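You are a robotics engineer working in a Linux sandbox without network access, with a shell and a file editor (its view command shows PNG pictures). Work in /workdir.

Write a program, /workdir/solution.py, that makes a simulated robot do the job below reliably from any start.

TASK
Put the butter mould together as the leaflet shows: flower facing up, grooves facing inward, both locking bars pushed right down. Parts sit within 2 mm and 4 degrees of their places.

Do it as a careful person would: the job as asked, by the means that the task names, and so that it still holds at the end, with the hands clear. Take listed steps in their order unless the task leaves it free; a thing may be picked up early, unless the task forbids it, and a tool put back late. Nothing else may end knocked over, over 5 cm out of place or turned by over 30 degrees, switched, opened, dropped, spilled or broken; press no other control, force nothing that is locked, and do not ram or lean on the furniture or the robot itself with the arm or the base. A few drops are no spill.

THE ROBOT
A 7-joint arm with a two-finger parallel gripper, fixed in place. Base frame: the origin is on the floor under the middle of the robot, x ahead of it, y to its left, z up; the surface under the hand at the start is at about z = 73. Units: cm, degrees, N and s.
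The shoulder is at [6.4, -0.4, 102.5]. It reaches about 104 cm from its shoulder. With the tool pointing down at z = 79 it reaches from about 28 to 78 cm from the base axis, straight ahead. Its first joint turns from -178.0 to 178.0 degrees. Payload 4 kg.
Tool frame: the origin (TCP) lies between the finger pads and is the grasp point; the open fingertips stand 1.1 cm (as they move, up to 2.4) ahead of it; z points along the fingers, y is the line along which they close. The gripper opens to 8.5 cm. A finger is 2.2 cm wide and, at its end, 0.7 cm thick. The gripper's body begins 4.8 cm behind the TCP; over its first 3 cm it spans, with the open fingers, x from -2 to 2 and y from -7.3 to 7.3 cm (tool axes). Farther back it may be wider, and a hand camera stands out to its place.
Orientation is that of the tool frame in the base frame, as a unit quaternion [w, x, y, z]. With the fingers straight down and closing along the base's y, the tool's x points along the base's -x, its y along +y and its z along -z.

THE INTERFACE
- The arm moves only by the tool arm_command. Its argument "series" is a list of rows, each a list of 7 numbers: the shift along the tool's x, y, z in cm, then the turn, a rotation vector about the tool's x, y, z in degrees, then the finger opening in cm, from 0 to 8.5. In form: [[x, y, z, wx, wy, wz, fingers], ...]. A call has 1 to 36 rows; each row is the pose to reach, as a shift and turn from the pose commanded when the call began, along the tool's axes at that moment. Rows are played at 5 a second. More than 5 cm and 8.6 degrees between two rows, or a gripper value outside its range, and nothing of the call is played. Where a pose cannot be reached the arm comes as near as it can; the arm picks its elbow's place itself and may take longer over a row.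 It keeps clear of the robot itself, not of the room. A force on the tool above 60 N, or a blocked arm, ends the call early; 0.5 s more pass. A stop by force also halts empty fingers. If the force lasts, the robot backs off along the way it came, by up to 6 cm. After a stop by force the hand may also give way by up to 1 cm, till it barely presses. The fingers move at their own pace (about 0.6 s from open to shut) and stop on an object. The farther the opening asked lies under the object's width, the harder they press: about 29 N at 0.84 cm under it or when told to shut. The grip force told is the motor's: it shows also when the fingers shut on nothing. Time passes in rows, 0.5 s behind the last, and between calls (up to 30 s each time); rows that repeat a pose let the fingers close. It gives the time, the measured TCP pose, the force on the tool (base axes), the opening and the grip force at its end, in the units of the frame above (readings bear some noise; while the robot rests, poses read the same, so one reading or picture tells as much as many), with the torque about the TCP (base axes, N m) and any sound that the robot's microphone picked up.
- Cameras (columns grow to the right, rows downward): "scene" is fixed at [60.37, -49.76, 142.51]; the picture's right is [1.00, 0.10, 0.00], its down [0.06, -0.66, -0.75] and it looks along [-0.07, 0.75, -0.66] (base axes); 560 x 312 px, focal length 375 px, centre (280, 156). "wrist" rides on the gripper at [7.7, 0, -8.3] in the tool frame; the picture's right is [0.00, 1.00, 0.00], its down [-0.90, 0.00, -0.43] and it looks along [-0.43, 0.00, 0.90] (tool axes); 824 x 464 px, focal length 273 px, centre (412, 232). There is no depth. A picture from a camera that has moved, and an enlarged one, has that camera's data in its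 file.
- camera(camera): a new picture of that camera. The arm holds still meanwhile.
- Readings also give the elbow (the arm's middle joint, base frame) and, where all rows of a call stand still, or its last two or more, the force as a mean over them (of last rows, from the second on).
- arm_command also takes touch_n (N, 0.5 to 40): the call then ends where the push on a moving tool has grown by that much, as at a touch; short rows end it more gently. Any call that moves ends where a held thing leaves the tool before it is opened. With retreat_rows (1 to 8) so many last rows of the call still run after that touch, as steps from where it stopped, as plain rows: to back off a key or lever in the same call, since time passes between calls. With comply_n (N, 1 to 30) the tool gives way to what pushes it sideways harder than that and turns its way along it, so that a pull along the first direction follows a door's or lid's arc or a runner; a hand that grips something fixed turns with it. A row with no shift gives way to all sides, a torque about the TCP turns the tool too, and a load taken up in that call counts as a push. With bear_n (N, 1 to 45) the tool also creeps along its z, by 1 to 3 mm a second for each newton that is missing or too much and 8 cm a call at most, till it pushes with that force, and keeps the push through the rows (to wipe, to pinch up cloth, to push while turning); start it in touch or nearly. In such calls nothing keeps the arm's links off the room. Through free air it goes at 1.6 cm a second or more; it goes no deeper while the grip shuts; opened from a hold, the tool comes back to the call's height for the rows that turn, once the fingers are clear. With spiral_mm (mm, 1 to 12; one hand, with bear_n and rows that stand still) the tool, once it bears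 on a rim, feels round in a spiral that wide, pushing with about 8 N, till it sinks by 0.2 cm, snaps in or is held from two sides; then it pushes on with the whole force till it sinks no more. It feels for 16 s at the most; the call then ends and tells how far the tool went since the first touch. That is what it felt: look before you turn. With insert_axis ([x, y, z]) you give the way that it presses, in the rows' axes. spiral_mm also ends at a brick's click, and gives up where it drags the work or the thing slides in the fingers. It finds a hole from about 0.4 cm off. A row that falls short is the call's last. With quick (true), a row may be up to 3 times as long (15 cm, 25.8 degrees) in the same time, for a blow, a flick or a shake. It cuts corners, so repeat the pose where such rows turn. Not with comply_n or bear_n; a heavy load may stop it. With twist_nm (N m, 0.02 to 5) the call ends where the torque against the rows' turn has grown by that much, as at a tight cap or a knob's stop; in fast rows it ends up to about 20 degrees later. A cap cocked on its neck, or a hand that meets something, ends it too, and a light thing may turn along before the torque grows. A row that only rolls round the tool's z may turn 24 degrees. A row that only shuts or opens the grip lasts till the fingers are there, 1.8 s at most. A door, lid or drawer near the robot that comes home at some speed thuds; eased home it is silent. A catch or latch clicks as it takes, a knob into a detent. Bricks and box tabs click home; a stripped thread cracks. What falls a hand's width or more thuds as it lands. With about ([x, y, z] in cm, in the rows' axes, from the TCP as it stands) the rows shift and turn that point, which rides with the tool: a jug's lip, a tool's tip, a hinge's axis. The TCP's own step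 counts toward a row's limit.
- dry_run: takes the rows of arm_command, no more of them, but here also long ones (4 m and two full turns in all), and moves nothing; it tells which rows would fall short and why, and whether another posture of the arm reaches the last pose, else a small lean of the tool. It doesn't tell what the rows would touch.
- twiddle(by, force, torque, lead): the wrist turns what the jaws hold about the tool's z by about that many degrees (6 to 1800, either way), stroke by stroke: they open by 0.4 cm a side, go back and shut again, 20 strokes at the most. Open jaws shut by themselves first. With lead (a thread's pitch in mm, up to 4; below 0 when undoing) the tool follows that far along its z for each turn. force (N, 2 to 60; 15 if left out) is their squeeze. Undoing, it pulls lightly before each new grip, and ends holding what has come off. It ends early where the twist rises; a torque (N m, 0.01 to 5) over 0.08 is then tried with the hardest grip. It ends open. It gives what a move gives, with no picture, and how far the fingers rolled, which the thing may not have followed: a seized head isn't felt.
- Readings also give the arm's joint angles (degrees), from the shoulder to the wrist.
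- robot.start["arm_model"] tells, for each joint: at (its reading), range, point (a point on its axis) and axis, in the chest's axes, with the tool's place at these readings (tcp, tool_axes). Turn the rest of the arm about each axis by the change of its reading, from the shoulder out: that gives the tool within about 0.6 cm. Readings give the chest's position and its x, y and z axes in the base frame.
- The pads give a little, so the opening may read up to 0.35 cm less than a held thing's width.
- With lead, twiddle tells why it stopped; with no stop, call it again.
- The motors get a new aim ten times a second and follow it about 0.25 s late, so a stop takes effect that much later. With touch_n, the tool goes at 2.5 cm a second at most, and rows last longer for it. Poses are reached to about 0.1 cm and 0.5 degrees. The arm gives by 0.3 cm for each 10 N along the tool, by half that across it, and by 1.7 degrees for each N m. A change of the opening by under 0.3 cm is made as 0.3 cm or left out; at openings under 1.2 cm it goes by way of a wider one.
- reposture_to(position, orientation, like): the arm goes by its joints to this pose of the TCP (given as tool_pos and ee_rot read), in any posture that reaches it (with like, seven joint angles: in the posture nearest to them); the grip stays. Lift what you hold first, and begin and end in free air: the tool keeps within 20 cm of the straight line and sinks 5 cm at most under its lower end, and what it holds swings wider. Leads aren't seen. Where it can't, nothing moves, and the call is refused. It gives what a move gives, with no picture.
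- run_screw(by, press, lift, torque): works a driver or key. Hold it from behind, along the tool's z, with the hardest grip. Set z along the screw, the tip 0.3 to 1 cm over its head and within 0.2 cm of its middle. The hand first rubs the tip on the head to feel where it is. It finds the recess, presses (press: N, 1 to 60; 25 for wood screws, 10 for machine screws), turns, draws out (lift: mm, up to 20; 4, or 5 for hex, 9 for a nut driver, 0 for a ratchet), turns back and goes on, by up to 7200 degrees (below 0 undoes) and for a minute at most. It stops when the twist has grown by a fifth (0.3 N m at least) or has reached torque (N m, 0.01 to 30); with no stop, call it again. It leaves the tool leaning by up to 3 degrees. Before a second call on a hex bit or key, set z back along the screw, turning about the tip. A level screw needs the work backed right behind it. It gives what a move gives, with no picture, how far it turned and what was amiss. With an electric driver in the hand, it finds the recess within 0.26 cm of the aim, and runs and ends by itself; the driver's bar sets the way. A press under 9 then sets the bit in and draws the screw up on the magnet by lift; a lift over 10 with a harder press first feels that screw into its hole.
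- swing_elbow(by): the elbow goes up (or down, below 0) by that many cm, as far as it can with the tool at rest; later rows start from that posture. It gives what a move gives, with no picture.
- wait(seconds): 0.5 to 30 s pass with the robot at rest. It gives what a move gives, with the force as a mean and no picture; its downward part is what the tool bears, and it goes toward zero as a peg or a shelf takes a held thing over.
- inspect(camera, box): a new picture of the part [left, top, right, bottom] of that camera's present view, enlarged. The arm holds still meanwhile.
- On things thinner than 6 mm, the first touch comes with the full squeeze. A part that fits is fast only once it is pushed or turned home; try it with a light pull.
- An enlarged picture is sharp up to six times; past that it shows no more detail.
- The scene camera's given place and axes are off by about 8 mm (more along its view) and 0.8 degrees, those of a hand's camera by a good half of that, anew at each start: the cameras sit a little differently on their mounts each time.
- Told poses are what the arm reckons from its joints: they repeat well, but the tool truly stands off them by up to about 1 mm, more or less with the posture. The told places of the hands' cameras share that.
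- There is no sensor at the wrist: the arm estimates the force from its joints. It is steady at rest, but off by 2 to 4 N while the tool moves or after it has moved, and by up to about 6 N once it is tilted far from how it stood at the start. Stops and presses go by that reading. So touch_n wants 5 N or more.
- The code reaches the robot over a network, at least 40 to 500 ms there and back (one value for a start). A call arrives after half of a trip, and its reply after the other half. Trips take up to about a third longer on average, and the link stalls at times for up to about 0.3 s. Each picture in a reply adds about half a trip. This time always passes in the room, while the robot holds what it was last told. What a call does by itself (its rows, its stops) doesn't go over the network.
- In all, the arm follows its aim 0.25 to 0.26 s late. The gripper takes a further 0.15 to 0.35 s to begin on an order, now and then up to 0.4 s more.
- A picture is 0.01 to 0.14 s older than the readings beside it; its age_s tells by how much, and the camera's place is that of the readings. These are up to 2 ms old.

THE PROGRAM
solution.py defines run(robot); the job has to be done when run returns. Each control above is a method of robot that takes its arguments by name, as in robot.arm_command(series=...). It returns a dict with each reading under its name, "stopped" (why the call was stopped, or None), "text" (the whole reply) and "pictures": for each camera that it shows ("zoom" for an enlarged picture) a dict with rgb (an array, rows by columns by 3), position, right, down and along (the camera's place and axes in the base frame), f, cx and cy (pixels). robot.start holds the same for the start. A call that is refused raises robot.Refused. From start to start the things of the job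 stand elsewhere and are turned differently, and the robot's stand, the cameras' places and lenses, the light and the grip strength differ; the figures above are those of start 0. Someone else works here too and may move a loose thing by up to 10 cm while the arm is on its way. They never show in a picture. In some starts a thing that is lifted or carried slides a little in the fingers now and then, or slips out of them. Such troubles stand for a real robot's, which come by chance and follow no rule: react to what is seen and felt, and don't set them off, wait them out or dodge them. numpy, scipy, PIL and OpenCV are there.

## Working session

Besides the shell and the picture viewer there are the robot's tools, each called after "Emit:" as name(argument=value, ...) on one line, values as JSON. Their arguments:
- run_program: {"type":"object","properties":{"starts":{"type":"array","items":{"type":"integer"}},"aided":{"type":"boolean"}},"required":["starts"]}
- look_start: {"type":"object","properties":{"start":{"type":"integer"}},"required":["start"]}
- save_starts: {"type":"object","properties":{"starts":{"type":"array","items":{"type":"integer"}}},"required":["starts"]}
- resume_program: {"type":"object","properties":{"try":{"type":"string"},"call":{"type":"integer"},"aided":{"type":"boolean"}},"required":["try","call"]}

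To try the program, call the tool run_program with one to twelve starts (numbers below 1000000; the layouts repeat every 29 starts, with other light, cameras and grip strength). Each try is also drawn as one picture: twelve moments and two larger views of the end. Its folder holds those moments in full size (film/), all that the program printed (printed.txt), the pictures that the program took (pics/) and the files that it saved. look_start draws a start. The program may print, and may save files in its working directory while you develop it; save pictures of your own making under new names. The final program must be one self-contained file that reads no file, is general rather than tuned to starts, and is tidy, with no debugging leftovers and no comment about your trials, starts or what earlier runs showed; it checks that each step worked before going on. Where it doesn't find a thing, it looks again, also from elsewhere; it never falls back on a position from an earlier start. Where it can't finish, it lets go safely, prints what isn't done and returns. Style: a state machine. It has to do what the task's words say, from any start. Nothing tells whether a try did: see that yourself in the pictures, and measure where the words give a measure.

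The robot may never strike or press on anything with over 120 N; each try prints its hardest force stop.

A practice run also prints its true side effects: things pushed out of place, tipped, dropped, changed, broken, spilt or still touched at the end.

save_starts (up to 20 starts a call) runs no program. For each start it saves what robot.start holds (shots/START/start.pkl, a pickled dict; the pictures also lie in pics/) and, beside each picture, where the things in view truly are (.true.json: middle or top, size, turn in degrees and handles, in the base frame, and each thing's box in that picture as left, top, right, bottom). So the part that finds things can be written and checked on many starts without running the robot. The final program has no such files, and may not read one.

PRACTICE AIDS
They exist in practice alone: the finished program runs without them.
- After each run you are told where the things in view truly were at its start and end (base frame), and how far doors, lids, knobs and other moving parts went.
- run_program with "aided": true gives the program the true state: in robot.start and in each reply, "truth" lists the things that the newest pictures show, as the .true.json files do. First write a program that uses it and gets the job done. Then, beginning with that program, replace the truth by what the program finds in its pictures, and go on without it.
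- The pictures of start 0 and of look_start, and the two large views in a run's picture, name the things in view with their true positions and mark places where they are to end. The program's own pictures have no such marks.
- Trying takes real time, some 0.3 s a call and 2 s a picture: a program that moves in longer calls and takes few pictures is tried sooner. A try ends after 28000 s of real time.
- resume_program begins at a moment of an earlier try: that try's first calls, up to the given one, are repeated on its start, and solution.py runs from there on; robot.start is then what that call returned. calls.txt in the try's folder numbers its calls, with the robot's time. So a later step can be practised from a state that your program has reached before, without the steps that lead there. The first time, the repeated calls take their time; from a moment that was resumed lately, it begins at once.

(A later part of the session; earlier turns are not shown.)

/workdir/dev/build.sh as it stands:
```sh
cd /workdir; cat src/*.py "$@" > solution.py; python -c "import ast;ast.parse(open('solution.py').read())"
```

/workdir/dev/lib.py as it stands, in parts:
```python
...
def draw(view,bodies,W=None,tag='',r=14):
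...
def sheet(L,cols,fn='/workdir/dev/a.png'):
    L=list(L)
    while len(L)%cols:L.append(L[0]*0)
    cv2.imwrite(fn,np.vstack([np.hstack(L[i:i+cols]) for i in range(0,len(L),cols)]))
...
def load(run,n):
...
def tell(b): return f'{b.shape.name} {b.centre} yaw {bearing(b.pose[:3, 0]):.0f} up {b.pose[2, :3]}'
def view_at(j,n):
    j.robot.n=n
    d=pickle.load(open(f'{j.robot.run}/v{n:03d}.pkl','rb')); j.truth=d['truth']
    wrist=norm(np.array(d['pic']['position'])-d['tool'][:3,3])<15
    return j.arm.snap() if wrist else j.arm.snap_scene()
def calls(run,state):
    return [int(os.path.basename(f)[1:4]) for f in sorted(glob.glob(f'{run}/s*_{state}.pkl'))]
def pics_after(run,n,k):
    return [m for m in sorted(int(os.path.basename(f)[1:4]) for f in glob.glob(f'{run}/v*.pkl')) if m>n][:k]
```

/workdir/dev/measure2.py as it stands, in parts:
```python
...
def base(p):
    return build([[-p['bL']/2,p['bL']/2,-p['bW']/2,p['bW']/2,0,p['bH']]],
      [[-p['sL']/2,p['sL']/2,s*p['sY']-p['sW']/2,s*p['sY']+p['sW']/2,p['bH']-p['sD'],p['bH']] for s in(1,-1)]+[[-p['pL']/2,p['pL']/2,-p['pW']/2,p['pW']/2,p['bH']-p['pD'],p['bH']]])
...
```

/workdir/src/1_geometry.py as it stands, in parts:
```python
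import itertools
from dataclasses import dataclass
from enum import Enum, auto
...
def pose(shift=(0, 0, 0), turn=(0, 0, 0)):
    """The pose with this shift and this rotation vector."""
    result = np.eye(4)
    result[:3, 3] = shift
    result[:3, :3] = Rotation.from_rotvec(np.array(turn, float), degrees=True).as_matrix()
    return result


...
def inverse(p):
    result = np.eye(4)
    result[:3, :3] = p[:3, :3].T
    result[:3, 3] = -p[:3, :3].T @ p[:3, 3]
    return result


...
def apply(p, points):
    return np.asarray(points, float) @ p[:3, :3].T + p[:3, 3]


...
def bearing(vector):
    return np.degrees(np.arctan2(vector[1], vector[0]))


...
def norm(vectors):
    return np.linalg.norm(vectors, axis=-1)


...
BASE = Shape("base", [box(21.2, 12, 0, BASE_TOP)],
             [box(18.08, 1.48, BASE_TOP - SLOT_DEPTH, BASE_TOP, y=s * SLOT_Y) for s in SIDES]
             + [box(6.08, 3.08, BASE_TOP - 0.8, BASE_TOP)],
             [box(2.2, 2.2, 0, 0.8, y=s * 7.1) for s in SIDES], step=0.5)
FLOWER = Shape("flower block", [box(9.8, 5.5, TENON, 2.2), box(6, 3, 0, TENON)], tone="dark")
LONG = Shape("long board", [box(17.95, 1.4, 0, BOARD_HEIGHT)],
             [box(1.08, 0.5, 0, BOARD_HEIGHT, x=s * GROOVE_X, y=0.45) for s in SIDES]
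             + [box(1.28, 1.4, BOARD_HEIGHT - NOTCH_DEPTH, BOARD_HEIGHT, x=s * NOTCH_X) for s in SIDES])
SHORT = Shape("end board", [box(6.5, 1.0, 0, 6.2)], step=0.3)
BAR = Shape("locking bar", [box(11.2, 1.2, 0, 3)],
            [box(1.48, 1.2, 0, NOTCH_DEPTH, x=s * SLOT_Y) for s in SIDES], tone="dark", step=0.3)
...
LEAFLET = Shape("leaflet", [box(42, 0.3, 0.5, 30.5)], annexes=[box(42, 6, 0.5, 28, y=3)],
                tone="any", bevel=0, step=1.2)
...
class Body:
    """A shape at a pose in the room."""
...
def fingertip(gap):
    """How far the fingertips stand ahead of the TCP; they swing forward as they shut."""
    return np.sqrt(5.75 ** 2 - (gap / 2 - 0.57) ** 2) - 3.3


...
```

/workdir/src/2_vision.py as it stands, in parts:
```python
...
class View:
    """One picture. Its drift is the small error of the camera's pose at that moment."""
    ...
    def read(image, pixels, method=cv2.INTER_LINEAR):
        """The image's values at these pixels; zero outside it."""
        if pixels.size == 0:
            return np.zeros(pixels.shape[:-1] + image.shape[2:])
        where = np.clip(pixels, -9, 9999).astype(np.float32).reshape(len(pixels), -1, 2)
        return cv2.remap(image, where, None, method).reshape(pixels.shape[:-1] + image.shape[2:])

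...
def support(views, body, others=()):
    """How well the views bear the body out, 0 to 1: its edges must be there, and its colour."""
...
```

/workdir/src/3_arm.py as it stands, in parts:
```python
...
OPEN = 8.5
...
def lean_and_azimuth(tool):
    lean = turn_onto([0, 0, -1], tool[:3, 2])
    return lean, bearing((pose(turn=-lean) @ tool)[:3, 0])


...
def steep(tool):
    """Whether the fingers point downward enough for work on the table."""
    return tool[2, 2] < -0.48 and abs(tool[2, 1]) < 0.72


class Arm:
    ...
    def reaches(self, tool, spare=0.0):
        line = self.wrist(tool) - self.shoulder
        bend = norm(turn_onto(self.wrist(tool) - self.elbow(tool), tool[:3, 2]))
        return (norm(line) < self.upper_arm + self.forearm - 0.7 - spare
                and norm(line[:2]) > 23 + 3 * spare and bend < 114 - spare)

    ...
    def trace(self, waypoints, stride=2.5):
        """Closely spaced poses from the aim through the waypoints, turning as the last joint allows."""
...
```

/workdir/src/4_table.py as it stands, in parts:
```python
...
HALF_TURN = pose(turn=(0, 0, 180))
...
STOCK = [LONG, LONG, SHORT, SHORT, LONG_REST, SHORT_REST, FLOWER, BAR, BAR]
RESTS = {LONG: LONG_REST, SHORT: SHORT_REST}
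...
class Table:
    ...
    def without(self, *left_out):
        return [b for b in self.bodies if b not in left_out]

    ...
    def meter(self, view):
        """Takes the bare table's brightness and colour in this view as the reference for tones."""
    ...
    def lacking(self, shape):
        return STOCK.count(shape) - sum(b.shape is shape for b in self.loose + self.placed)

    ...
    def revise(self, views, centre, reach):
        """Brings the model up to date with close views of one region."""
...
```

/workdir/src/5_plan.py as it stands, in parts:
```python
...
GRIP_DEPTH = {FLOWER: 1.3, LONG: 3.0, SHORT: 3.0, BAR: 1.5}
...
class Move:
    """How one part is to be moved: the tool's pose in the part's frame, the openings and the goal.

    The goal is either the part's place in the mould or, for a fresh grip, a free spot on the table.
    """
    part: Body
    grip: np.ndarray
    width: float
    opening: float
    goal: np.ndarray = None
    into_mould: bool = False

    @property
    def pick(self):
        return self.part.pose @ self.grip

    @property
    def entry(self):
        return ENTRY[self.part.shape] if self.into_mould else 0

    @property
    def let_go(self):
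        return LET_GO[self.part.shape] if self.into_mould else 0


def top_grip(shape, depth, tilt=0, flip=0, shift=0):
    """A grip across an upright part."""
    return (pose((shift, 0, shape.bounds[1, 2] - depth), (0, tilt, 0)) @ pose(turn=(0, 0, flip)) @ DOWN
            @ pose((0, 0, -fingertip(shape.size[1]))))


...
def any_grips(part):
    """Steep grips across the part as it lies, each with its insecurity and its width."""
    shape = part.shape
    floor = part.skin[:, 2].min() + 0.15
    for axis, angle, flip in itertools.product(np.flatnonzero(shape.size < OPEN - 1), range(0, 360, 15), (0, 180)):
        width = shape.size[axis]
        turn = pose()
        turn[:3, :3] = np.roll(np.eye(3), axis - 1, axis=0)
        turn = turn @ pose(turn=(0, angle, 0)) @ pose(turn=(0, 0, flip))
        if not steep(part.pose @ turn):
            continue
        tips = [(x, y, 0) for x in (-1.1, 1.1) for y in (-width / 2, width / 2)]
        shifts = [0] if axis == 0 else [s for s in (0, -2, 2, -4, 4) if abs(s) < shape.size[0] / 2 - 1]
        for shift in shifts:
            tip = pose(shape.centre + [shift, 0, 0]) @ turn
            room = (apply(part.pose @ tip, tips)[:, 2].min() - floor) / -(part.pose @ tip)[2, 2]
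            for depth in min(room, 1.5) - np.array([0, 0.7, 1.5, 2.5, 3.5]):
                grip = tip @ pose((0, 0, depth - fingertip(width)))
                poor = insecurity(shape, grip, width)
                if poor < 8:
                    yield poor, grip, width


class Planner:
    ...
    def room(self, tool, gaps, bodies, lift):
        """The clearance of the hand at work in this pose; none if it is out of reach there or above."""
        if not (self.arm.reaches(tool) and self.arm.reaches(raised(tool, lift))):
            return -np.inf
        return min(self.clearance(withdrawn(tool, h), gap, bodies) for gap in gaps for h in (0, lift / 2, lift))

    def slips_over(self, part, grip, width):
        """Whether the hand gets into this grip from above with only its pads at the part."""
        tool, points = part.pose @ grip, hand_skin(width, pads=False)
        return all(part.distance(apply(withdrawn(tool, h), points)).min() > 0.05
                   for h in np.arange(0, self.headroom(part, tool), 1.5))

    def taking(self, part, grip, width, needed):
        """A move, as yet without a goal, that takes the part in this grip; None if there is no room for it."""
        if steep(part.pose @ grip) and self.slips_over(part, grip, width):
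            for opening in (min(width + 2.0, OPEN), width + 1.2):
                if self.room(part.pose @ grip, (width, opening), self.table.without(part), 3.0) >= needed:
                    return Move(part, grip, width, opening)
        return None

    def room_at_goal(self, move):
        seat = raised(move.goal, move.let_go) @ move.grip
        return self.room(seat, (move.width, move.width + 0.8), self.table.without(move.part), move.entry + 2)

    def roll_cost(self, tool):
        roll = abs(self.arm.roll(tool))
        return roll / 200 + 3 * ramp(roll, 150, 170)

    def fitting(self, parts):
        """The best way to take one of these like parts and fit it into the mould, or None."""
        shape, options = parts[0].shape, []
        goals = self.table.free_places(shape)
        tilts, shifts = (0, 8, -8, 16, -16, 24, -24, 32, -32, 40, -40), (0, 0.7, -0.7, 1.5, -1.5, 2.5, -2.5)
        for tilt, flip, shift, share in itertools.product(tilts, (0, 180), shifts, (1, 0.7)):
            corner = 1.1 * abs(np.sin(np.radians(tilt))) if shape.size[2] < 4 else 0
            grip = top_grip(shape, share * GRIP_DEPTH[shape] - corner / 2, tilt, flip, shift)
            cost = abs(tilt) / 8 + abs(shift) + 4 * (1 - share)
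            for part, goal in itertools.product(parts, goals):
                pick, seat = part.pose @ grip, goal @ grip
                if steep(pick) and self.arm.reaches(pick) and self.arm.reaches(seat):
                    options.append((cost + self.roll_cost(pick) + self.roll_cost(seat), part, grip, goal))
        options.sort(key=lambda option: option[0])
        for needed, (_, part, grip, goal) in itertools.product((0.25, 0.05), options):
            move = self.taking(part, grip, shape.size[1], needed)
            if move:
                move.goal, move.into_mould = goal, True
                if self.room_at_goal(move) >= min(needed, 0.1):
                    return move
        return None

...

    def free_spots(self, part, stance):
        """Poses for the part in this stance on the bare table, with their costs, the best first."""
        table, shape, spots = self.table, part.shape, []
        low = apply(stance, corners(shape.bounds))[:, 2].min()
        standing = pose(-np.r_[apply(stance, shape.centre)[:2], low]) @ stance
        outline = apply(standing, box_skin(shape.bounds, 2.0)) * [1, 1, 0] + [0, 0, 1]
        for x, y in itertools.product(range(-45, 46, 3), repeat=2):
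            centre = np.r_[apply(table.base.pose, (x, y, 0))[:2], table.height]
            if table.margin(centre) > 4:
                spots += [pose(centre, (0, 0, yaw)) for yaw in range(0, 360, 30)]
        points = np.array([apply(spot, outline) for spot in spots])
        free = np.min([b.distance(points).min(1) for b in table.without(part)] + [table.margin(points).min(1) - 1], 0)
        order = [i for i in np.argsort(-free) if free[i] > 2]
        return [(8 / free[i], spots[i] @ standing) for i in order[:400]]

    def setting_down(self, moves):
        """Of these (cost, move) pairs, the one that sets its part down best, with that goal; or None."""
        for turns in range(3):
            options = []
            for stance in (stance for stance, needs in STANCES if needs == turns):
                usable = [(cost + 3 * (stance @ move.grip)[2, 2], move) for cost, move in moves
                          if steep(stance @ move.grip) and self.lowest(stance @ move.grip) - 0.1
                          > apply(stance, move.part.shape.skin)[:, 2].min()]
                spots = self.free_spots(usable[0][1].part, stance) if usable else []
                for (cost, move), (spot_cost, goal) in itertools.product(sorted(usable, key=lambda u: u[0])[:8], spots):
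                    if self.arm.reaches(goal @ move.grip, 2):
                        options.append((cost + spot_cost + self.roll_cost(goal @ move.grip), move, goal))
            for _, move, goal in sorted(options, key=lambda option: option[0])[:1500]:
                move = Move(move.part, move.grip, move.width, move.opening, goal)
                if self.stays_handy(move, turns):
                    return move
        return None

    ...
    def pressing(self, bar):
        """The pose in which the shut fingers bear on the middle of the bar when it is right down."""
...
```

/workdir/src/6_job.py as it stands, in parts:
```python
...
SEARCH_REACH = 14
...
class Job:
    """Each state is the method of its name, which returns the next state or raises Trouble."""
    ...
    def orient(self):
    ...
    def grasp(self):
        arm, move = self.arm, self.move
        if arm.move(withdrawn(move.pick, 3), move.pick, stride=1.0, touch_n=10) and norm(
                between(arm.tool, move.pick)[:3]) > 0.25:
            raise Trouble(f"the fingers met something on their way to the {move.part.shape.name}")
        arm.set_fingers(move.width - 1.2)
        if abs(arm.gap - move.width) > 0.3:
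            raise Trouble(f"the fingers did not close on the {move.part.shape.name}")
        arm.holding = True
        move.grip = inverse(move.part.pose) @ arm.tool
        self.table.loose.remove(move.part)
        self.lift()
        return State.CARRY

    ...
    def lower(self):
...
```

Emit:
run_program(starts=[13,20,3,5,6,7], aided=true)

```text
start 13: the program ran to its end; ended at 338 s after 157 calls; force stops 0; side effects: none; picture: runs/016_start13/film.png
truly, at the start (base frame, cm): carved flower block middle [84.4, 5.7, 74.1], turned -59.0 degrees; long grooved board middle [36.6, 44.0, 77.4], turned -125.0 degrees; short end board middle [72.7, 16.7, 76.9], turned -41.0 degrees; dark locking bar middle [44.0, 29.3, 74.5], turned -155.0 degrees; long grooved board middle [41.5, 40.6, 77.4], turned 55.0 degrees; short end board middle [77.3, 12.8, 76.9], turned -41.0 degrees; dark locking bar middle [59.1, 14.7, 74.5], turned -20.0 degrees; gold cone disc middle [84.0, -9.0, 76.0], turned -45.0 degrees
truly, at the end (base frame, cm): carved flower block middle [61.2, 31.5, 75.7], turned -45.0 degrees; long grooved board middle [63.6, 34.0, 77.8], turned 135.0 degrees; short end board middle [57.3, 35.4, 78.3], turned -45.0 degrees; dark locking bar middle [55.9, 36.7, 80.9], turned 135.0 degrees; long grooved board middle [58.7, 29.0, 77.8], turned -45.0 degrees; short end board middle [65.1, 27.6, 78.3], turned -45.0 degrees; dark locking bar middle [66.4, 26.2, 80.9], turned -45.0 degrees; leaflet middle [75.5, 43.0, 86.3], turned -35.0 degrees; slotted end rest middle [75.0, 14.8, 74.2], turned -41.0 degrees; slotted side rest middle [39.0, 42.4, 74.2], turned -35.0 degrees
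The butter mould is put together.

start 20: the program ran to its end; ended at 331 s after 149 calls; force stops 0; side effects: none; picture: runs/016_start20/film.png
truly, at the start (base frame, cm): carved flower block middle [53.0, 18.5, 74.1], turned 97.0 degrees; long grooved board middle [72.1, -30.3, 77.4], turned 14.0 degrees; short end board middle [69.9, 13.2, 76.9], turned 87.0 degrees; dark locking bar middle [82.3, -10.8, 74.5], turned -172.0 degrees; long grooved board middle [70.6, -24.5, 77.4], turned -166.0 degrees; short end board middle [70.3, 19.2, 76.9], turned 87.0 degrees; dark locking bar middle [73.9, 6.5, 74.5], turned -94.0 degrees; leaflet middle [50.3, -12.4, 86.3], turned 89.0 degrees; gold cone disc middle [64.6, 35.8, 76.0], turned 90.0 degrees; slotted end rest middle [70.1, 16.2, 74.2], turned 87.0 degrees; silver cone disc middle [64.6, 44.5, 76.0], turned 90.0 degrees; silver cone disc middle [73.3, 35.8, 76.0], turned 90.0 degrees
truly, at the end (base frame, cm): carved flower block middle [69.5, -9.0, 75.7], turned -90.0 degrees; long grooved board middle [66.0, -9.0, 77.8], turned -90.0 degrees; short end board middle [69.6, -3.5, 78.3], turned 90.0 degrees; dark locking bar middle [82.3, -10.8, 74.5], turned -172.0 degrees; long grooved board middle [73.0, -9.0, 77.8], turned 90.0 degrees; short end board middle [69.6, -14.5, 78.3], turned 90.0 degrees; dark locking bar middle [69.5, -1.6, 80.9], turned -90.0 degrees; leaflet middle [50.3, -12.4, 86.3], turned 89.0 degrees; slotted end rest middle [70.1, 16.2, 74.2], turned 87.0 degrees; slotted side rest middle [71.3, -27.2, 74.2], turned 104.0 degrees
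choose: there is no way to take the locking bar
choose: there is no way to take the locking bar
choose: there is no way to take the locking bar
choose: there is no way to take the locking bar
Not done: locking bar

start 3: the program ran to its end; ended at 429 s after 190 calls; force stops 0; side effects: none; picture: runs/016_start3/film.png
truly, at the start (base frame, cm): carved flower block middle [62.9, 6.7, 74.1], turned -18.0 degrees; long grooved board middle [28.1, 50.1, 77.4], turned -127.0 degrees; short end board middle [68.3, 18.8, 76.9], turned -51.0 degrees; dark locking bar middle [36.7, 40.0, 74.5], turned 116.0 degrees; long grooved board middle [33.0, 46.6, 77.4], turned 53.0 degrees; short end board middle [72.1, 14.2, 76.9], turned -51.0 degrees; dark locking bar middle [51.0, 19.5, 74.5], turned -116.0 degrees; slotted side rest middle [30.6, 48.4, 74.2], turned -37.0 degrees
truly, at the end (base frame, cm): carved flower block middle [50.5, 35.0, 75.7], turned -45.0 degrees; long grooved board middle [53.0, 37.5, 77.8], turned 135.0 degrees; short end board middle [46.7, 38.9, 78.3], turned -45.0 degrees; dark locking bar middle [36.2, 42.2, 73.6], turned -58.0 degrees; long grooved board middle [48.1, 32.5, 77.8], turned -45.0 degrees; short end board middle [54.5, 31.2, 78.3], turned -45.0 degrees; dark locking bar middle [45.4, 40.2, 80.9], turned -45.0 degrees; slotted side rest middle [30.6, 48.3, 74.2], turned -37.0 degrees; leaflet middle [66.1, 47.1, 86.3], turned -49.0 degrees
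carry: the part slipped out of the fingers
grasp: the part slipped out of the fingers
choose: there is no way to take the locking bar
choose: there is no way to take the locking bar
choose: there is no way to take the locking bar
choose: there is no way to take the locking bar
Not done: locking bar

start 5: the program ran to its end; ended at 382 s after 155 calls; force stops 0; side effects: none; picture: runs/016_start5/film.png
truly, at the start (base frame, cm): carved flower block middle [63.4, 10.8, 74.1], turned 96.0 degrees; long grooved board middle [27.6, 49.6, 77.4], turned -125.0 degrees; short end board middle [64.5, 26.6, 76.9], turned -58.0 degrees; dark locking bar middle [24.2, 36.3, 74.5], turned 38.0 degrees; long grooved board middle [32.5, 46.2, 77.4], turned 55.0 degrees; short end board middle [67.7, 21.5, 76.9], turned -58.0 degrees; dark locking bar middle [36.8, 30.0, 74.5], turned 26.0 degrees; gold cone disc middle [73.4, -5.5, 76.0], turned -45.0 degrees; silver cone disc middle [79.5, 0.7, 76.0], turned -45.0 degrees; slotted end rest middle [66.1, 24.0, 74.2], turned -58.0 degrees; silver cone disc middle [79.6, -11.7, 76.0], turned -45.0 degrees; gold cone disc middle [85.7, 6.8, 76.0], turned -45.0 degrees; gold cone disc middle [85.7, -5.5, 76.0], turned -45.0 degrees; pegged draining board middle [85.7, -5.5, 75.0], turned -45.0 degrees; silver cone disc middle [85.7, -17.8, 76.0], turned -45.0 degrees; silver cone disc middle [91.9, 0.7, 76.0], turned -45.0 degrees
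truly, at the end (base frame, cm): carved flower block middle [50.6, 35.0, 75.7], turned -45.0 degrees; long grooved board middle [53.0, 37.5, 77.8], turned 135.0 degrees; short end board middle [46.7, 38.9, 78.3], turned -45.0 degrees; dark locking bar middle [45.3, 40.2, 80.9], turned -45.0 degrees; long grooved board middle [48.0, 32.6, 77.8], turned -45.0 degrees; short end board middle [54.4, 31.2, 78.3], turned -45.0 degrees; dark locking bar middle [55.7, 29.8, 80.9], turned -45.0 degrees; leaflet middle [60.7, 53.5, 86.3], turned -49.0 degrees; slotted end rest middle [66.1, 24.0, 74.2], turned -58.0 degrees; slotted side rest middle [30.0, 47.9, 74.2], turned -35.0 degrees
The butter mould is put together.

start 6: the program ran to its end; ended at 312 s after 162 calls; force stops 0; side effects: none; picture: runs/016_start6/film.png
truly, at the start (base frame, cm): carved flower block middle [62.8, 12.6, 74.1], turned 134.0 degrees; long grooved board middle [33.1, 50.4, 77.4], turned -143.0 degrees; short end board middle [65.8, 24.2, 76.9], turned -46.0 degrees; dark locking bar middle [35.1, 30.1, 74.5], turned 56.0 degrees; long grooved board middle [36.7, 45.6, 77.4], turned 37.0 degrees; short end board middle [70.0, 19.9, 76.9], turned -46.0 degrees; dark locking bar middle [49.2, 19.3, 74.5], turned -10.0 degrees; slotted side rest middle [34.9, 48.0, 74.2], turned -53.0 degrees
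truly, at the end (base frame, cm): carved flower block middle [50.5, 35.0, 75.7], turned 135.0 degrees; long grooved board middle [53.0, 37.5, 77.8], turned 135.0 degrees; short end board middle [46.7, 38.9, 78.3], turned -45.0 degrees; dark locking bar middle [45.3, 40.2, 80.9], turned 135.0 degrees; long grooved board middle [48.1, 32.5, 77.8], turned -45.0 degrees; short end board middle [54.4, 31.2, 78.3], turned -45.0 degrees; dark locking bar middle [55.8, 29.8, 80.9], turned -45.0 degrees; leaflet middle [62.6, 53.0, 86.3], turned -48.0 degrees; slotted side rest middle [34.9, 48.0, 74.2], turned -53.0 degrees; slotted end rest middle [67.9, 22.1, 74.2], turned -46.0 degrees
The butter mould is put together.

start 7: the program ran to its end; ended at 339 s after 174 calls; force stops 0; side effects: none; picture: runs/016_start7/film.png
truly, at the start (base frame, cm): carved flower block middle [70.1, 10.7, 74.1], turned -59.0 degrees; long grooved board middle [40.2, 54.1, 77.4], turned -141.0 degrees; short end board middle [78.9, 22.5, 76.9], turned -54.0 degrees; dark locking bar middle [43.5, 27.2, 74.5], turned -95.0 degrees; long grooved board middle [44.0, 49.4, 77.4], turned 39.0 degrees; short end board middle [82.4, 17.6, 76.9], turned -54.0 degrees; dark locking bar middle [55.5, 21.5, 74.5], turned -124.0 degrees; gold cone disc middle [80.5, -5.5, 76.0], turned -45.0 degrees
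truly, at the end (base frame, cm): carved flower block middle [57.6, 35.0, 75.7], turned -45.0 degrees; long grooved board middle [60.1, 37.5, 77.8], turned 135.0 degrees; short end board middle [53.8, 38.9, 78.3], turned -45.0 degrees; dark locking bar middle [62.9, 29.7, 80.9], turned -45.0 degrees; long grooved board middle [55.2, 32.5, 77.8], turned -45.0 degrees; short end board middle [61.5, 31.2, 78.3], turned -45.0 degrees; dark locking bar middle [52.4, 40.2, 80.9], turned -45.0 degrees; leaflet middle [74.5, 49.3, 86.3], turned -44.0 degrees; slotted side rest middle [42.1, 51.7, 74.2], turned -51.0 degrees; slotted end rest middle [80.5, 20.3, 74.2], turned -55.0 degrees
approach: the flower block is not where it was
The butter mould is put together.
```

```bash
cd /workdir; cat > dev/sum.py <<'E'
import sys,re,glob
for pat in sys.argv[1:]:
  for r in sorted(glob.glob(f'/workdir/runs/{pat}*')):
    L=open(r+'/trace.txt').read().split('\n');out=[]
    for l in L:
        m=re.match(r'^([A-Z_]+) ',l)
        if m:
            s=m.group(1)
            if s=='LOWER': out.append('L')
            elif s in('SEARCH','RECOVER','VERIFY'): out.append(s[:3].lower())
        m=re.match(r'^  (fit|shift) (...).* lean (\d+) (\d+)',l)
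        if m: out.append('|'+('~' if m.group(1)=='shift' else '')+m.group(2)+(f'{m.group(3)}/{m.group(4)}' if int(m.group(3))+int(m.group(4))>8 else ''))
        if 'spiral' in l: out.append('@')
        if 'held change' in l:
            v=[float(x) for x in l[l.index('[')+1:l.index(']')].split()]
            if max(map(abs,v[:3]))>.3 or max(map(abs,v[3:]))>1.5: out.append(f'({v[0]:.1f},{v[2]:.1f},{v[4]:.0f})')
        if l.startswith('!'): out.append('['+l[1:60].replace('the ','')+']')
        if l.startswith('Traceback'): out.append('CRASH')
    print(r.split('/')[-1],' '.join(out))
E
python dev/sum.py 016; grep -h -v '^  #\|held change\|off seat\|seen \[' runs/016_start3/trace.txt | grep -v '^[A-Z]* ' | cut -c1-200 | tail -42; grep -B1 -A1 'left the tool' runs/016_start3/trace.txt | cut -c1-220;  grep -h 'found\|^!' runs/016_start7/trace.txt | tail -3
```

```text
016_start13 |flo32/32 L |lon (0.0,-0.4,-0) L |lon L |end (0.1,-0.6,0) L |end L |loc L |loc L ver
016_start20 |flo L |lon L |lon8/8 L |end L |end (0.0,-0.3,-0) L |loc L [there is no way to take locking bar] rec sea [there is no way to take locking bar] rec sea [there is no way to take locking bar] rec sea [there is no way to take locking bar]
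016_start3 |flo L |lon L |lon L |end L @ (-0.0,-0.3,2) L |end L |loc [part slipped out of fingers] rec sea |loc L |~loc30/60 [part slipped out of fingers] rec sea [there is no way to take locking bar] rec sea [there is no way to take locking bar] rec sea [there is no way to take locking bar] rec sea [there is no way to take locking bar]
016_start5 |flo L |lon L @ |lon L |end L |end L |loc L |loc L ver
016_start6 |flo L |lon L |lon (-0.0,-0.6,0) L |end (0.1,-0.6,1) L @ (-0.1,-0.5,1) L |end L |loc (0.0,-0.6,-0) L |loc L ver
016_start7 |flo [flower block is not where it was] rec sea |flo L |lon (-0.2,0.3,2) (0.3,-0.3,-2) L |lon L @ |end8/8 L |end16/16 L |loc L |loc L ver
!the part slipped out of the fingers
!the part slipped out of the fingers
!there is no way to take the locking bar
!there is no way to take the locking bar
!there is no way to take the locking bar
!there is no way to take the locking bar
CARRY locking bar
  #121 arm_command n=9 [  7.93   3.44  -7.71   0.12  -0.3  -19.2    0.  ]  -> [39.89, 40.11, 85.79] F [0.2, -0.3, -0.8] gap 0.0 t 276.7 stopped in row 4: the held thing left the tool; the commande 
!the part slipped out of the fingers
--
  #156 arm_command n=6 [0.  0.  0.  0.  0.  0.  1.8]  -> [36.83, 42.43, 75.72] F [-1.1, -0.8, -0.9] gap 2.99 t 358.6  
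  #157 arm_command n=7 [-1.5   0.04 -2.6   0.    0.    0.    1.8 ]  -> [36.91, 42.5, 78.29] F [-0.3, -1.5, -2.2] gap 1.8 t 360.0 stopped in row 5: the held thing left the tool; the commande 
!the part slipped out of the fingers
  found locking bar [43.42 27.08 74.46] yaw 175 up [0.   0.02 1.  ] sup 
!the flower block is not where it was
  found flower block [66.24  6.65 74.09] yaw -58 up [ 0.   -0.03  1.  ] sup 0.91
```

```bash
cd /workdir; grep -h 'found\|shift\|^[A-Z]' runs/016_start3/trace.txt | cut -c1-200 | sed -n '/^RECOVER/,$p' | grep -v '^[A-Z]' | head; cat > dev/t_search.py <<'E'
exec(open('/workdir/dev/lib.py').read())
# usage: run:index ... ; shows the search views with the model after the search
L=[]
for a in sys.argv[1:]:
    name,i=a.split(':'); run='/workdir/runs/'+name
    n=calls(run,'search')[int(i)]; P=pics_after(run,n,4)
    j=load(name,P[0]); t=j.table
    V=[t.meter(view_at(j,m)) for m in P]
    before={b:b.pose for b in t.loose+t.placed}; t0=time.time()
    t.revise(V,j.last_seen,SEARCH_REACH)
    print(a,'cpu',round(time.time()-t0),'lacking',[s.name for s in set(STOCK) if t.lacking(s)])
    for b in t.loose:
        if b not in before: print('   ',tell(b),round(support(V,b,t.without(b)),2))
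    L+=[draw(V[k],t.without(t.leaflet),int(os.environ.get('W',700))) for k in (0,2)]
sheet(L,int(os.environ.get('C',2)))
E
python dev/t_search.py 016_start3:0 016_start3:1
```

```text
  found locking bar [36.08 42.06 73.64] yaw -149 up [0.01 1.   0.02] sup 1.0
  shift locking bar lean 30 60 w 3.0 open 4.2 goal [ 16.93  -4.93   5.63 100.65 -41.85 100.85] rolls 148 -37
  found locking bar [36.14 42.25 73.63] yaw -150 up [-0.01  1.   -0.01] sup 1.0
016_start3:0 cpu 4 lacking []
    locking bar [36.08 42.06 73.64] yaw -149 up [0.01 1.   0.02] 1.0
016_start3:1 cpu 4 lacking []
    locking bar [36.14 42.25 73.63] yaw -150 up [-0.01  1.   -0.01] 1.0
```

View /workdir/dev/a.png

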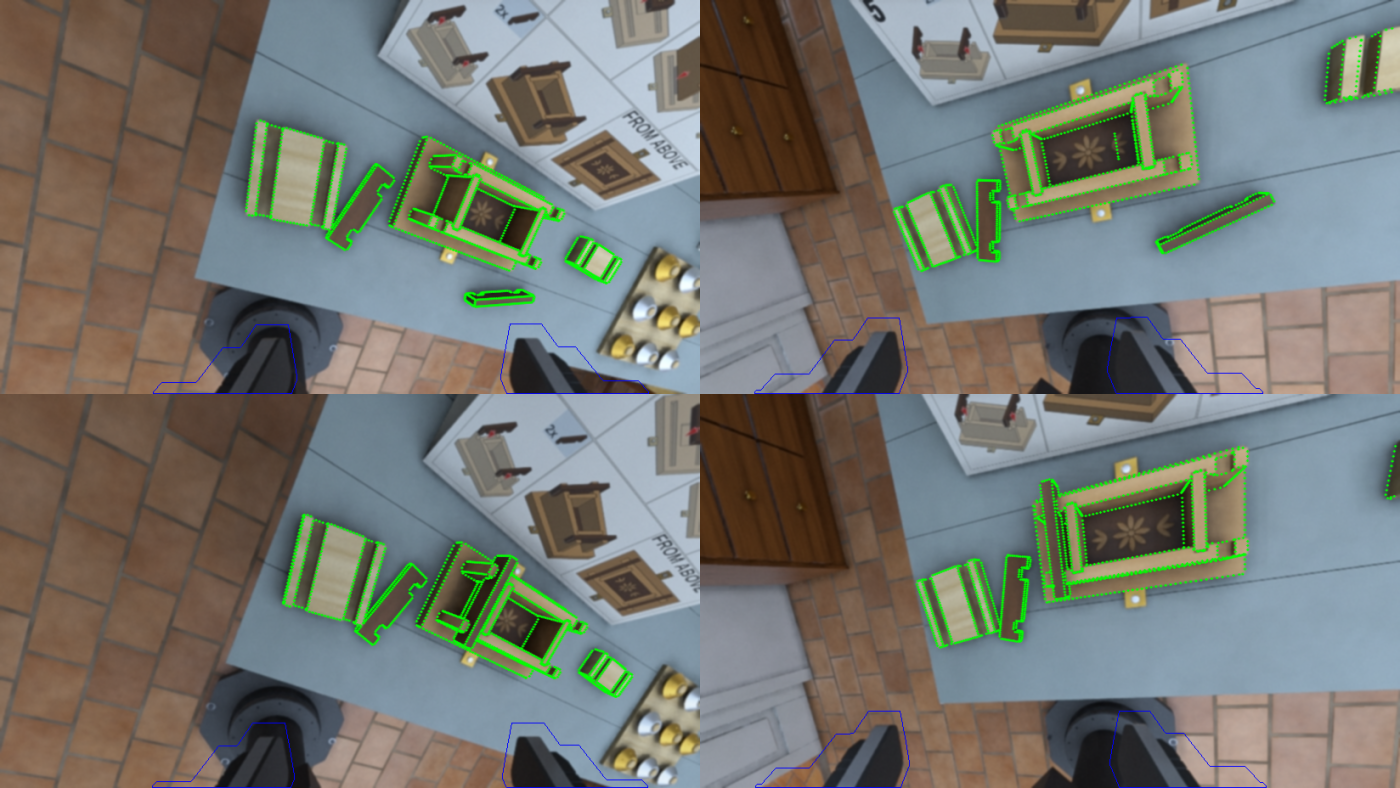

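```bash
cd /workdir; python - <<'E'
p='/workdir/src/5_plan.py'; s=open(p).read()
s=s.replace('''    The goal is either the part's place in the mould or, for a fresh grip, a free spot on the table.
    """
    part: Body
    grip: np.ndarray
    width: float
    opening: float
    goal: np.ndarray = None
    into_mould: bool = False

    @property
    def pick(self):
        return self.part.pose @ self.grip
''','''    The goal is either the part's place in the mould or, for a fresh grip, a free spot on the table.
    At the end of its reach the hand comes in askew by a few degrees, and the part gives way to the pads.
    """
    part: Body
    grip: np.ndarray
    width: float
    skew: float = 0.0
    opening: float = OPEN
    goal: np.ndarray = None
    into_mould: bool = False

    @property
    def pick(self):
        pads = self.grip @ pose((0, 0, fingertip(self.width) - 0.7))
        turn = pose(pads[:3, 3], (self.skew, 0, 0)) @ pose(-pads[:3, 3])
        return self.part.pose @ turn @ self.grip
''')
a=s.index('    def taking('); b=s.index('    def room_at_goal')
s=s[:a]+'''    def can_take(self, move, needed):
        """Whether the hand has room for the move's grip; if so, the move gets the widest opening that fits."""
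        others, width = self.table.without(move.part), move.width
        for move.opening in (min(width + 2.0, OPEN), width + 1.2)[:1 if move.skew else 2]:
            if self.room(move.pick, (width, move.opening), others, 3.0) >= needed:
                return self.slips_over(move.part, inverse(move.part.pose) @ move.pick, width)
        return False

'''+s[b:]
a=s.index('        for tilt, flip, shift, share in'); b=s.index('    def free_spots')
s=s[:a]+'''        skews = [0] if shape in RESTS else [0, 6, -6, 12, -12, 18, -18]
        for tilt, flip, shift, share, skew in itertools.product(tilts, (0, 180), shifts, (1, 0.7), skews):
            corner = 1.1 * abs(np.sin(np.radians(tilt))) if shape.size[2] < 4 else 0
            grip = top_grip(shape, share * GRIP_DEPTH[shape] - corner / 2, tilt, flip, shift)
            cost = abs(tilt) / 8 + abs(shift) + 5 * (1 - share) + abs(skew) / 1.5
            for part, goal in itertools.product(parts, goals):
                options.append((cost, Move(part, grip, shape.size[1], skew, goal=goal, into_mould=True)))
        options = [(cost + self.roll_cost(move.pick) + self.roll_cost(move.goal @ move.grip), move)
                   for cost, move in options
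                   if steep(move.pick) and self.arm.reaches(move.pick) and self.arm.reaches(move.goal @ move.grip)]
        options.sort(key=lambda option: option[0])
        for needed, (_, move) in itertools.product((0.25, 0.05), options):
            if self.can_take(move, needed) and self.room_at_goal(move) >= min(needed, 0.1):
                return move
        return None

    def shifting(self, part):
        """The best way to take the part and set it down on the table, nearer to upright; or None."""
        moves = [(poor / 2, Move(part, grip, width)) for poor, grip, width in any_grips(part)]
        return self.setting_down([(cost + 2 * move.pick[2, 2] + self.roll_cost(move.pick), move)
                                  for cost, move in moves if self.can_take(move, 0.05)])

'''+s[b:]
s=s.replace('move = Move(move.part, move.grip, move.width, move.opening, goal)','move = replace(move, goal=goal, into_mould=False)')
s=s.replace('''[s for s in (0, -2, 2, -4, 4) if abs(s) < shape.size[0] / 2 - 1]''','''np.linspace(-1, 1, 7) * (shape.size[0] / 2 - 0.7)''')
open(p,'w').write(s)
p='/workdir/src/1_geometry.py'; s=open(p).read()
s=s.replace('from dataclasses import dataclass','from dataclasses import dataclass, replace')
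open(p,'w').write(s)
p='/workdir/src/6_job.py'; s=open(p).read()
s=s.replace('''        move.grip = inverse(move.part.pose) @ arm.tool
''','''        move.grip = move.grip @ inverse(move.pick) @ arm.tool
''')
open(p,'w').write(s)
E
cat > dev/world.py <<'E'
exec(open('/workdir/dev/lib.py').read())
def world(s):
    f=f'/workdir/dev/w{s}.pkl'
    st=pickle.load(open(f'/workdir/shots/{s}/start.pkl','rb'))
    class R: start=st; Refused=Exception
    j=Job(R);t=j.table
    if not os.path.exists(f):
        j.orient(); pickle.dump((t.base.pose,t.leaflet.pose),open(f,'wb'))
    b,l=pickle.load(open(f,'rb'))
    th={}
    for g in glob.glob(f'/workdir/shots/{s}/pics/*.true.json'):
        for x in json.load(open(g))['things']: th[(x['name'],tuple(x['centre']))]=x
    parts=[]
    for (n,c),x in th.items():
        sh={'carved':FLOWER,'long':LONG,'short':SHORT,'dark':BAR}.get(n.split()[0])
        if sh: parts.append(Body(sh,pose((c[0],c[1],x['foot_top_z'][0]),(0,0,x['yaw']+(90 if sh in(SHORT,BAR) else 0)))))
    # correct the scene camera's error with the flower
    v=View(j.arm.scene.picture,j.arm.scene); fixed=list(parts)
    level=pose((*b[:2,3],73),(0,0,bearing(b[:3,0])))
    ray=b[:3,3]-v.pose[:3,3]; level[:3,3]=v.pose[:3,3]+ray*(73-v.pose[2,3])/ray[2]
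    t.base=Body(BASE,level); t.leaflet=Body(LEAFLET,level@inverse(b)@l); t.loose=parts
    for sh in (LONG,SHORT):
        a,c=[p for p in parts if p.shape is sh]
        t.loose.append(Body(RESTS[sh],pose((*(a.centre+c.centre)[:2]/2,73),(0,0,bearing(a.pose[:3,0])))))
    side=level if (t.leaflet.centre-t.base.centre)@level[:3,1]>0 else level@HALF_TURN
    G=np.array(list(itertools.product(range(-50,51),range(-50,51),[0])))
    t.off_top=cKDTree(apply(side,G[(G[:,0]<-30)|(G[:,0]>41)|(G[:,1]<-20)|(G[:,1]>20)])[:,:2]); j.side=side
    return j
E
cat > dev/t_plan.py <<'E'
exec(open('/workdir/dev/world.py').read())
for s in map(int,sys.argv[1:]):
    j=world(s);t=j.table;o=[];t0=time.time()
    while t.due:
        m=j.planner.fitting([b for b in t.loose if b.shape is t.due])
        if not m: o.append('NONE');break
        o.append(f"{m.part.shape.name[:3]}{norm(lean_and_azimuth(m.goal@m.grip)[0]):.0f}"+(f' skew{m.skew}' if m.skew else '')+('' if m.opening-m.width>1.5 else ' narrow')+(f' sh{apply(m.grip,(0,0,fingertip(m.width)))[0]:.1f}' if abs(apply(m.grip,(0,0,fingertip(m.width)))[0])>.1 else ''))
        t.loose.remove(m.part);m.part.pose=m.goal;t.placed.append(m.part)
        if m.part.shape is BAR: j.planner.pressing(m.part)
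    print(s,' | '.join(o),round(time.time()-t0))
E
(python dev/t_plan.py $(seq 0 14) > /tmp/p1 2>&1 & python dev/t_plan.py $(seq 15 28) > /tmp/p2 2>&1; wait); cat /tmp/p1 /tmp/p2
```

```text
0 flo0 | lon0 | lon0 | end0 | end8 | loc0 | loc0 10
1 flo0 | lon0 | lon0 | end0 | end0 sh-1.5 | loc0 | loc24 sh2.5 18
2 flo0 | lon0 | lon0 | end0 | end0 | loc0 | loc0 10
3 flo0 | lon0 | lon0 | end0 | end0 | loc0 | loc0 sh-1.5 10
4 flo0 | lon0 | lon0 | end8 | end16 | loc0 | loc0 10
5 flo0 | lon0 | lon0 | end0 | end0 | loc0 | loc0 11
6 flo0 narrow | lon0 | lon0 | end0 | end0 | loc0 | loc0 10
7 flo0 | lon0 | lon0 | end8 | end16 | loc0 | loc0 sh2.5 11
8 flo0 | lon0 | lon0 | end8 | end16 | loc0 | loc0 sh-0.7 10
9 flo0 | lon0 | lon0 | end8 sh-0.7 | end16 | loc0 | loc8 sh2.5 13
10 flo0 | lon0 | lon0 | end0 | end0 | loc0 | loc32 narrow sh2.5 17
11 flo0 | lon0 | lon8 | end0 | end0 sh-0.7 | loc0 | loc0 9
12 flo0 | lon0 | lon0 | end0 | end0 sh-0.7 | loc0 | loc0 skew-18 sh0.7 42
13 flo32 | lon0 | lon0 | end0 | end0 sh-0.7 | loc0 | loc0 10
14 flo0 | lon0 | lon0 | end0 | end0 | loc0 | loc0 10
15 flo0 | lon0 | lon0 | end0 | end0 | loc0 | loc0 10
16 flo0 | lon0 | lon0 | end0 | end8 | loc0 | loc0 10
17 flo0 | lon0 | lon0 | end0 | end0 | loc0 | loc0 sh-2.5 11
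18 flo0 | lon0 | lon0 | end0 | end8 | loc0 | loc0 10
19 flo0 | lon0 | lon0 | end0 | end0 | loc0 | loc0 11
20 flo0 | lon0 | lon8 | end0 | end0 | loc0 | loc16 skew6 8
21 flo0 | lon0 | lon0 | end0 | end0 sh-0.7 | loc0 | loc0 9
22 flo0 | lon0 | lon0 | end0 | end8 | loc0 | loc0 10
23 flo0 | lon0 | lon0 | end0 | end0 | loc0 | loc0 10
24 flo0 | lon0 | lon0 | end0 sh-0.7 | end8 | loc0 | loc0 skew-12 sh-0.7 26
25 flo0 | lon0 | lon0 | end0 | end8 | loc0 | loc0 11
26 flo0 | lon0 | lon0 | end0 | end0 | loc0 | loc0 11
27 flo0 | lon0 | lon0 | end8 | end32 sh1.5 | loc0 | loc0 10
28 flo0 | lon0 | lon0 | end0 | end0 | loc0 | loc24 sh-2.5 20
```

```bash
cd /workdir; dev/build.sh dev/hooks.py
```

```text
(no output)
```

Emit:
run_program(starts=[9,10,12,24,28,20], aided=true)

```text
start 9: the program ran to its end; ended at 374 s after 170 calls; force stops 0; side effects: none; picture: runs/017_start9/film.png
truly, at the start (base frame, cm): carved flower block middle [71.5, 9.5, 74.1], turned -73.0 degrees; long grooved board middle [40.2, 43.5, 77.4], turned -156.0 degrees; short end board middle [80.9, 18.2, 76.9], turned -74.0 degrees; dark locking bar middle [53.2, 25.9, 74.5], turned -167.0 degrees; long grooved board middle [42.6, 38.0, 77.4], turned 24.0 degrees; short end board middle [82.6, 12.5, 76.9], turned -74.0 degrees; dark locking bar middle [71.7, 22.5, 74.5], turned 141.0 degrees; slotted side rest middle [41.4, 40.7, 74.2], turned -66.0 degrees
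truly, at the end (base frame, cm): carved flower block middle [61.2, 31.5, 75.7], turned -45.0 degrees; long grooved board middle [63.6, 33.9, 77.8], turned 135.0 degrees; short end board middle [57.3, 35.3, 78.3], turned -45.0 degrees; dark locking bar middle [66.4, 26.2, 80.9], turned 135.0 degrees; long grooved board middle [58.7, 29.0, 77.8], turned -45.0 degrees; short end board middle [65.0, 27.6, 78.3], turned -45.0 degrees; dark locking bar middle [55.9, 36.7, 80.9], turned 135.0 degrees; leaflet middle [81.2, 39.7, 86.3], turned -44.0 degrees; slotted side rest middle [41.4, 40.7, 74.2], turned -66.0 degrees; slotted end rest middle [81.8, 15.3, 74.2], turned -74.0 degrees
The butter mould is put together.

start 10: the program ran to its end; ended at 332 s after 157 calls; force stops 0; side effects: none; picture: runs/017_start10/film.png
truly, at the start (base frame, cm): carved flower block middle [59.6, 18.5, 74.1], turned -84.0 degrees; long grooved board middle [31.8, 57.6, 77.4], turned -135.0 degrees; short end board middle [66.0, 28.9, 76.9], turned -59.0 degrees; dark locking bar middle [36.3, 40.7, 74.5], turned -81.0 degrees; long grooved board middle [36.1, 53.3, 77.4], turned 45.0 degrees; short end board middle [69.0, 23.8, 76.9], turned -59.0 degrees; dark locking bar middle [59.9, 32.1, 74.5], turned 144.0 degrees; gold cone disc middle [73.4, 1.6, 76.0], turned -45.0 degrees; silver cone disc middle [79.6, -4.6, 76.0], turned -45.0 degrees; silver cone disc middle [85.7, -10.7, 76.0], turned -45.0 degrees; silver cone disc middle [79.5, 7.7, 76.0], turned -45.0 degrees; gold cone disc middle [85.7, 1.6, 76.0], turned -45.0 degrees; pegged draining board middle [85.7, 1.6, 75.0], turned -45.0 degrees; gold cone disc middle [91.9, -4.6,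 76.0], turned -45.0 degrees
truly, at the end (base frame, cm): carved flower block middle [50.5, 42.1, 75.7], turned 135.0 degrees; long grooved board middle [53.1, 44.5, 77.8], turned 135.0 degrees; short end board middle [46.7, 46.0, 78.3], turned -45.0 degrees; dark locking bar middle [45.3, 47.3, 80.9], turned -45.0 degrees; long grooved board middle [48.1, 39.6, 77.8], turned -45.0 degrees; short end board middle [54.5, 38.2, 78.3], turned -45.0 degrees; dark locking bar middle [55.8, 36.8, 80.9], turned 135.0 degrees; leaflet middle [71.1, 48.6, 86.3], turned -48.0 degrees; slotted side rest middle [34.0, 55.4, 74.2], turned -45.0 degrees; slotted end rest middle [67.6, 26.3, 74.2], turned -60.0 degrees
The butter mould is put together.

start 12: the program ran to its end; ended at 421 s after 169 calls; force stops 0; side effects: none; picture: runs/017_start12/film.png
truly, at the start (base frame, cm): carved flower block middle [76.8, 6.1, 74.1], turned -127.0 degrees; long grooved board middle [38.2, 44.3, 77.4], turned -141.0 degrees; short end board middle [68.5, 20.8, 76.9], turned -54.0 degrees; dark locking bar middle [41.2, 29.2, 74.5], turned 161.0 degrees; long grooved board middle [41.9, 39.7, 77.4], turned 39.0 degrees; short end board middle [72.1, 15.9, 76.9], turned -54.0 degrees; dark locking bar middle [53.3, 18.0, 74.5], turned 47.0 degrees; slotted end rest middle [70.3, 18.3, 74.2], turned -54.0 degrees
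truly, at the end (base frame, cm): carved flower block middle [57.6, 28.0, 75.7], turned 135.0 degrees; long grooved board middle [60.1, 30.5, 77.8], turned 135.0 degrees; short end board middle [61.5, 24.1, 78.3], turned -45.0 degrees; dark locking bar middle [52.4, 33.2, 80.9], turned 135.0 degrees; long grooved board middle [55.1, 25.5, 77.8], turned -45.0 degrees; short end board middle [53.8, 31.9, 78.3], turned -45.0 degrees; dark locking bar middle [62.8, 22.7, 80.9], turned 135.0 degrees; leaflet middle [66.5, 46.8, 86.3], turned -49.0 degrees; slotted end rest middle [70.4, 18.2, 74.2], turned -55.0 degrees; slotted side rest middle [39.9, 42.2, 74.2], turned -51.0 degrees
carry: the part slipped out of the fingers
The butter mould is put together.

start 24: the program ran to its end; ended at 378 s after 164 calls; force stops 0; side effects: none; picture: runs/017_start24/film.png
truly, at the start (base frame, cm): carved flower block middle [65.1, 11.4, 74.1], turned -105.0 degrees; long grooved board middle [39.4, 53.8, 77.4], turned -137.0 degrees; short end board middle [75.4, 20.4, 76.9], turned -58.0 degrees; dark locking bar middle [39.6, 36.1, 74.5], turned -7.0 degrees; long grooved board middle [43.5, 49.5, 77.4], turned 43.0 degrees; short end board middle [78.6, 15.3, 76.9], turned -58.0 degrees; dark locking bar middle [49.6, 28.7, 74.5], turned 30.0 degrees; gold cone disc middle [80.5, -5.5, 76.0], turned -45.0 degrees; silver cone disc middle [86.6, -11.7, 76.0], turned -45.0 degrees
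truly, at the end (base frame, cm): carved flower block middle [57.6, 35.0, 75.7], turned 135.0 degrees; long grooved board middle [60.1, 37.5, 77.8], turned 135.0 degrees; short end board middle [53.8, 38.9, 78.3], turned -45.0 degrees; dark locking bar middle [52.4, 40.2, 80.9], turned -45.0 degrees; long grooved board middle [55.2, 32.6, 77.8], turned -45.0 degrees; short end board middle [61.5, 31.2, 78.3], turned -45.0 degrees; dark locking bar middle [62.9, 29.8, 80.9], turned 135.0 degrees; leaflet middle [74.6, 48.6, 86.3], turned -47.0 degrees; slotted side rest middle [41.4, 51.6, 74.2], turned -47.0 degrees; slotted end rest middle [77.1, 17.8, 74.2], turned -58.0 degrees
approach: the locking bar is not where it was
The butter mould is put together.

start 28: the program ran to its end; ended at 373 s after 156 calls; force stops 0; side effects: none; picture: runs/017_start28/film.png
truly, at the start (base frame, cm): carved flower block middle [74.2, -1.8, 74.1], turned -51.0 degrees; long grooved board middle [34.9, 41.7, 77.4], turned -136.0 degrees; short end board middle [60.4, 10.5, 76.9], turned -45.0 degrees; dark locking bar middle [44.2, 33.6, 74.5], turned -66.0 degrees; long grooved board middle [39.0, 37.4, 77.4], turned 44.0 degrees; short end board middle [64.6, 6.2, 76.9], turned -45.0 degrees; dark locking bar middle [46.4, 12.3, 74.5], turned -132.0 degrees; slotted end rest middle [62.5, 8.4, 74.2], turned -45.0 degrees
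truly, at the end (base frame, cm): carved flower block middle [54.1, 24.4, 75.7], turned -45.0 degrees; long grooved board middle [56.6, 26.9, 77.8], turned 135.0 degrees; short end board middle [50.2, 28.3, 78.3], turned -45.0 degrees; dark locking bar middle [59.3, 19.2, 80.9], turned -45.0 degrees; long grooved board middle [51.6, 21.9, 77.8], turned -45.0 degrees; short end board middle [58.0, 20.6, 78.3], turned -45.0 degrees; dark locking bar middle [48.9, 29.6, 80.9], turned -45.0 degrees; leaflet middle [72.6, 34.3, 86.3], turned -45.0 degrees; slotted end rest middle [62.6, 8.3, 74.2], turned -47.0 degrees; slotted side rest middle [37.0, 39.5, 74.2], turned -47.0 degrees
The butter mould is put together.

start 20: the program ran to its end; ended at 375 s after 162 calls; force stops 0; side effects: none; picture: runs/017_start20/film.png
truly, at the start (base frame, cm): carved flower block middle [53.0, 18.5, 74.1], turned 97.0 degrees; long grooved board middle [72.1, -30.3, 77.4], turned 14.0 degrees; short end board middle [69.9, 13.2, 76.9], turned 87.0 degrees; dark locking bar middle [82.3, -10.8, 74.5], turned -172.0 degrees; long grooved board middle [70.6, -24.5, 77.4], turned -166.0 degrees; short end board middle [70.3, 19.2, 76.9], turned 87.0 degrees; dark locking bar middle [73.9, 6.5, 74.5], turned -94.0 degrees; leaflet middle [50.3, -12.4, 86.3], turned 89.0 degrees; gold cone disc middle [64.6, 35.8, 76.0], turned 90.0 degrees; slotted end rest middle [70.1, 16.2, 74.2], turned 87.0 degrees; silver cone disc middle [64.6, 44.5, 76.0], turned 90.0 degrees; silver cone disc middle [73.3, 35.8, 76.0], turned 90.0 degrees
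truly, at the end (base frame, cm): carved flower block middle [69.5, -9.0, 75.7], turned -90.0 degrees; long grooved board middle [66.0, -9.0, 77.8], turned -90.0 degrees; short end board middle [69.5, -3.5, 78.3], turned 90.0 degrees; dark locking bar middle [69.5, -16.4, 80.9], turned -90.0 degrees; long grooved board middle [73.0, -9.0, 77.8], turned 90.0 degrees; short end board middle [69.5, -14.5, 78.3], turned 90.0 degrees; dark locking bar middle [69.5, -1.6, 80.9], turned -90.0 degrees; leaflet middle [50.3, -12.4, 86.3], turned 89.0 degrees; slotted side rest middle [71.3, -27.4, 74.2], turned 104.0 degrees; slotted end rest middle [70.1, 16.2, 74.2], turned 87.0 degrees
The butter mould is put together.
```

```bash
cd /workdir; python dev/sum.py 017
```

```text
017_start10 |flo L |lon (0.0,-0.3,-0) L |lon L |end L |end L |loc L |loc L ver
017_start12 |flo [part slipped out of fingers] rec sea |flo (0.1,-0.7,-1) L @ |lon L |lon L |end L |end (0.0,-0.5,-0) L |loc L |loc11/0 L ver
017_start20 |flo L |lon L @ |lon8/8 (0.0,-0.5,0) L |end L |end L |loc L |loc10/8 L ver
017_start24 |flo L |lon L |lon L |end L |end8/8 L |loc L |loc [locking bar is not where it was] rec sea |loc8/8 L ver
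017_start28 |flo L @ |lon L |lon L |end L |end L |loc L |loc16/16 L ver
017_start9 |flo L |lon (0.1,-0.5,-0) L |lon (-0.1,-0.6,-0) L |end8/8 (-0.4,-0.5,6) L |end16/16 (0.1,-0.3,-2) L @ (0.1,-0.4,-2) L @ |loc L |loc L ver
```

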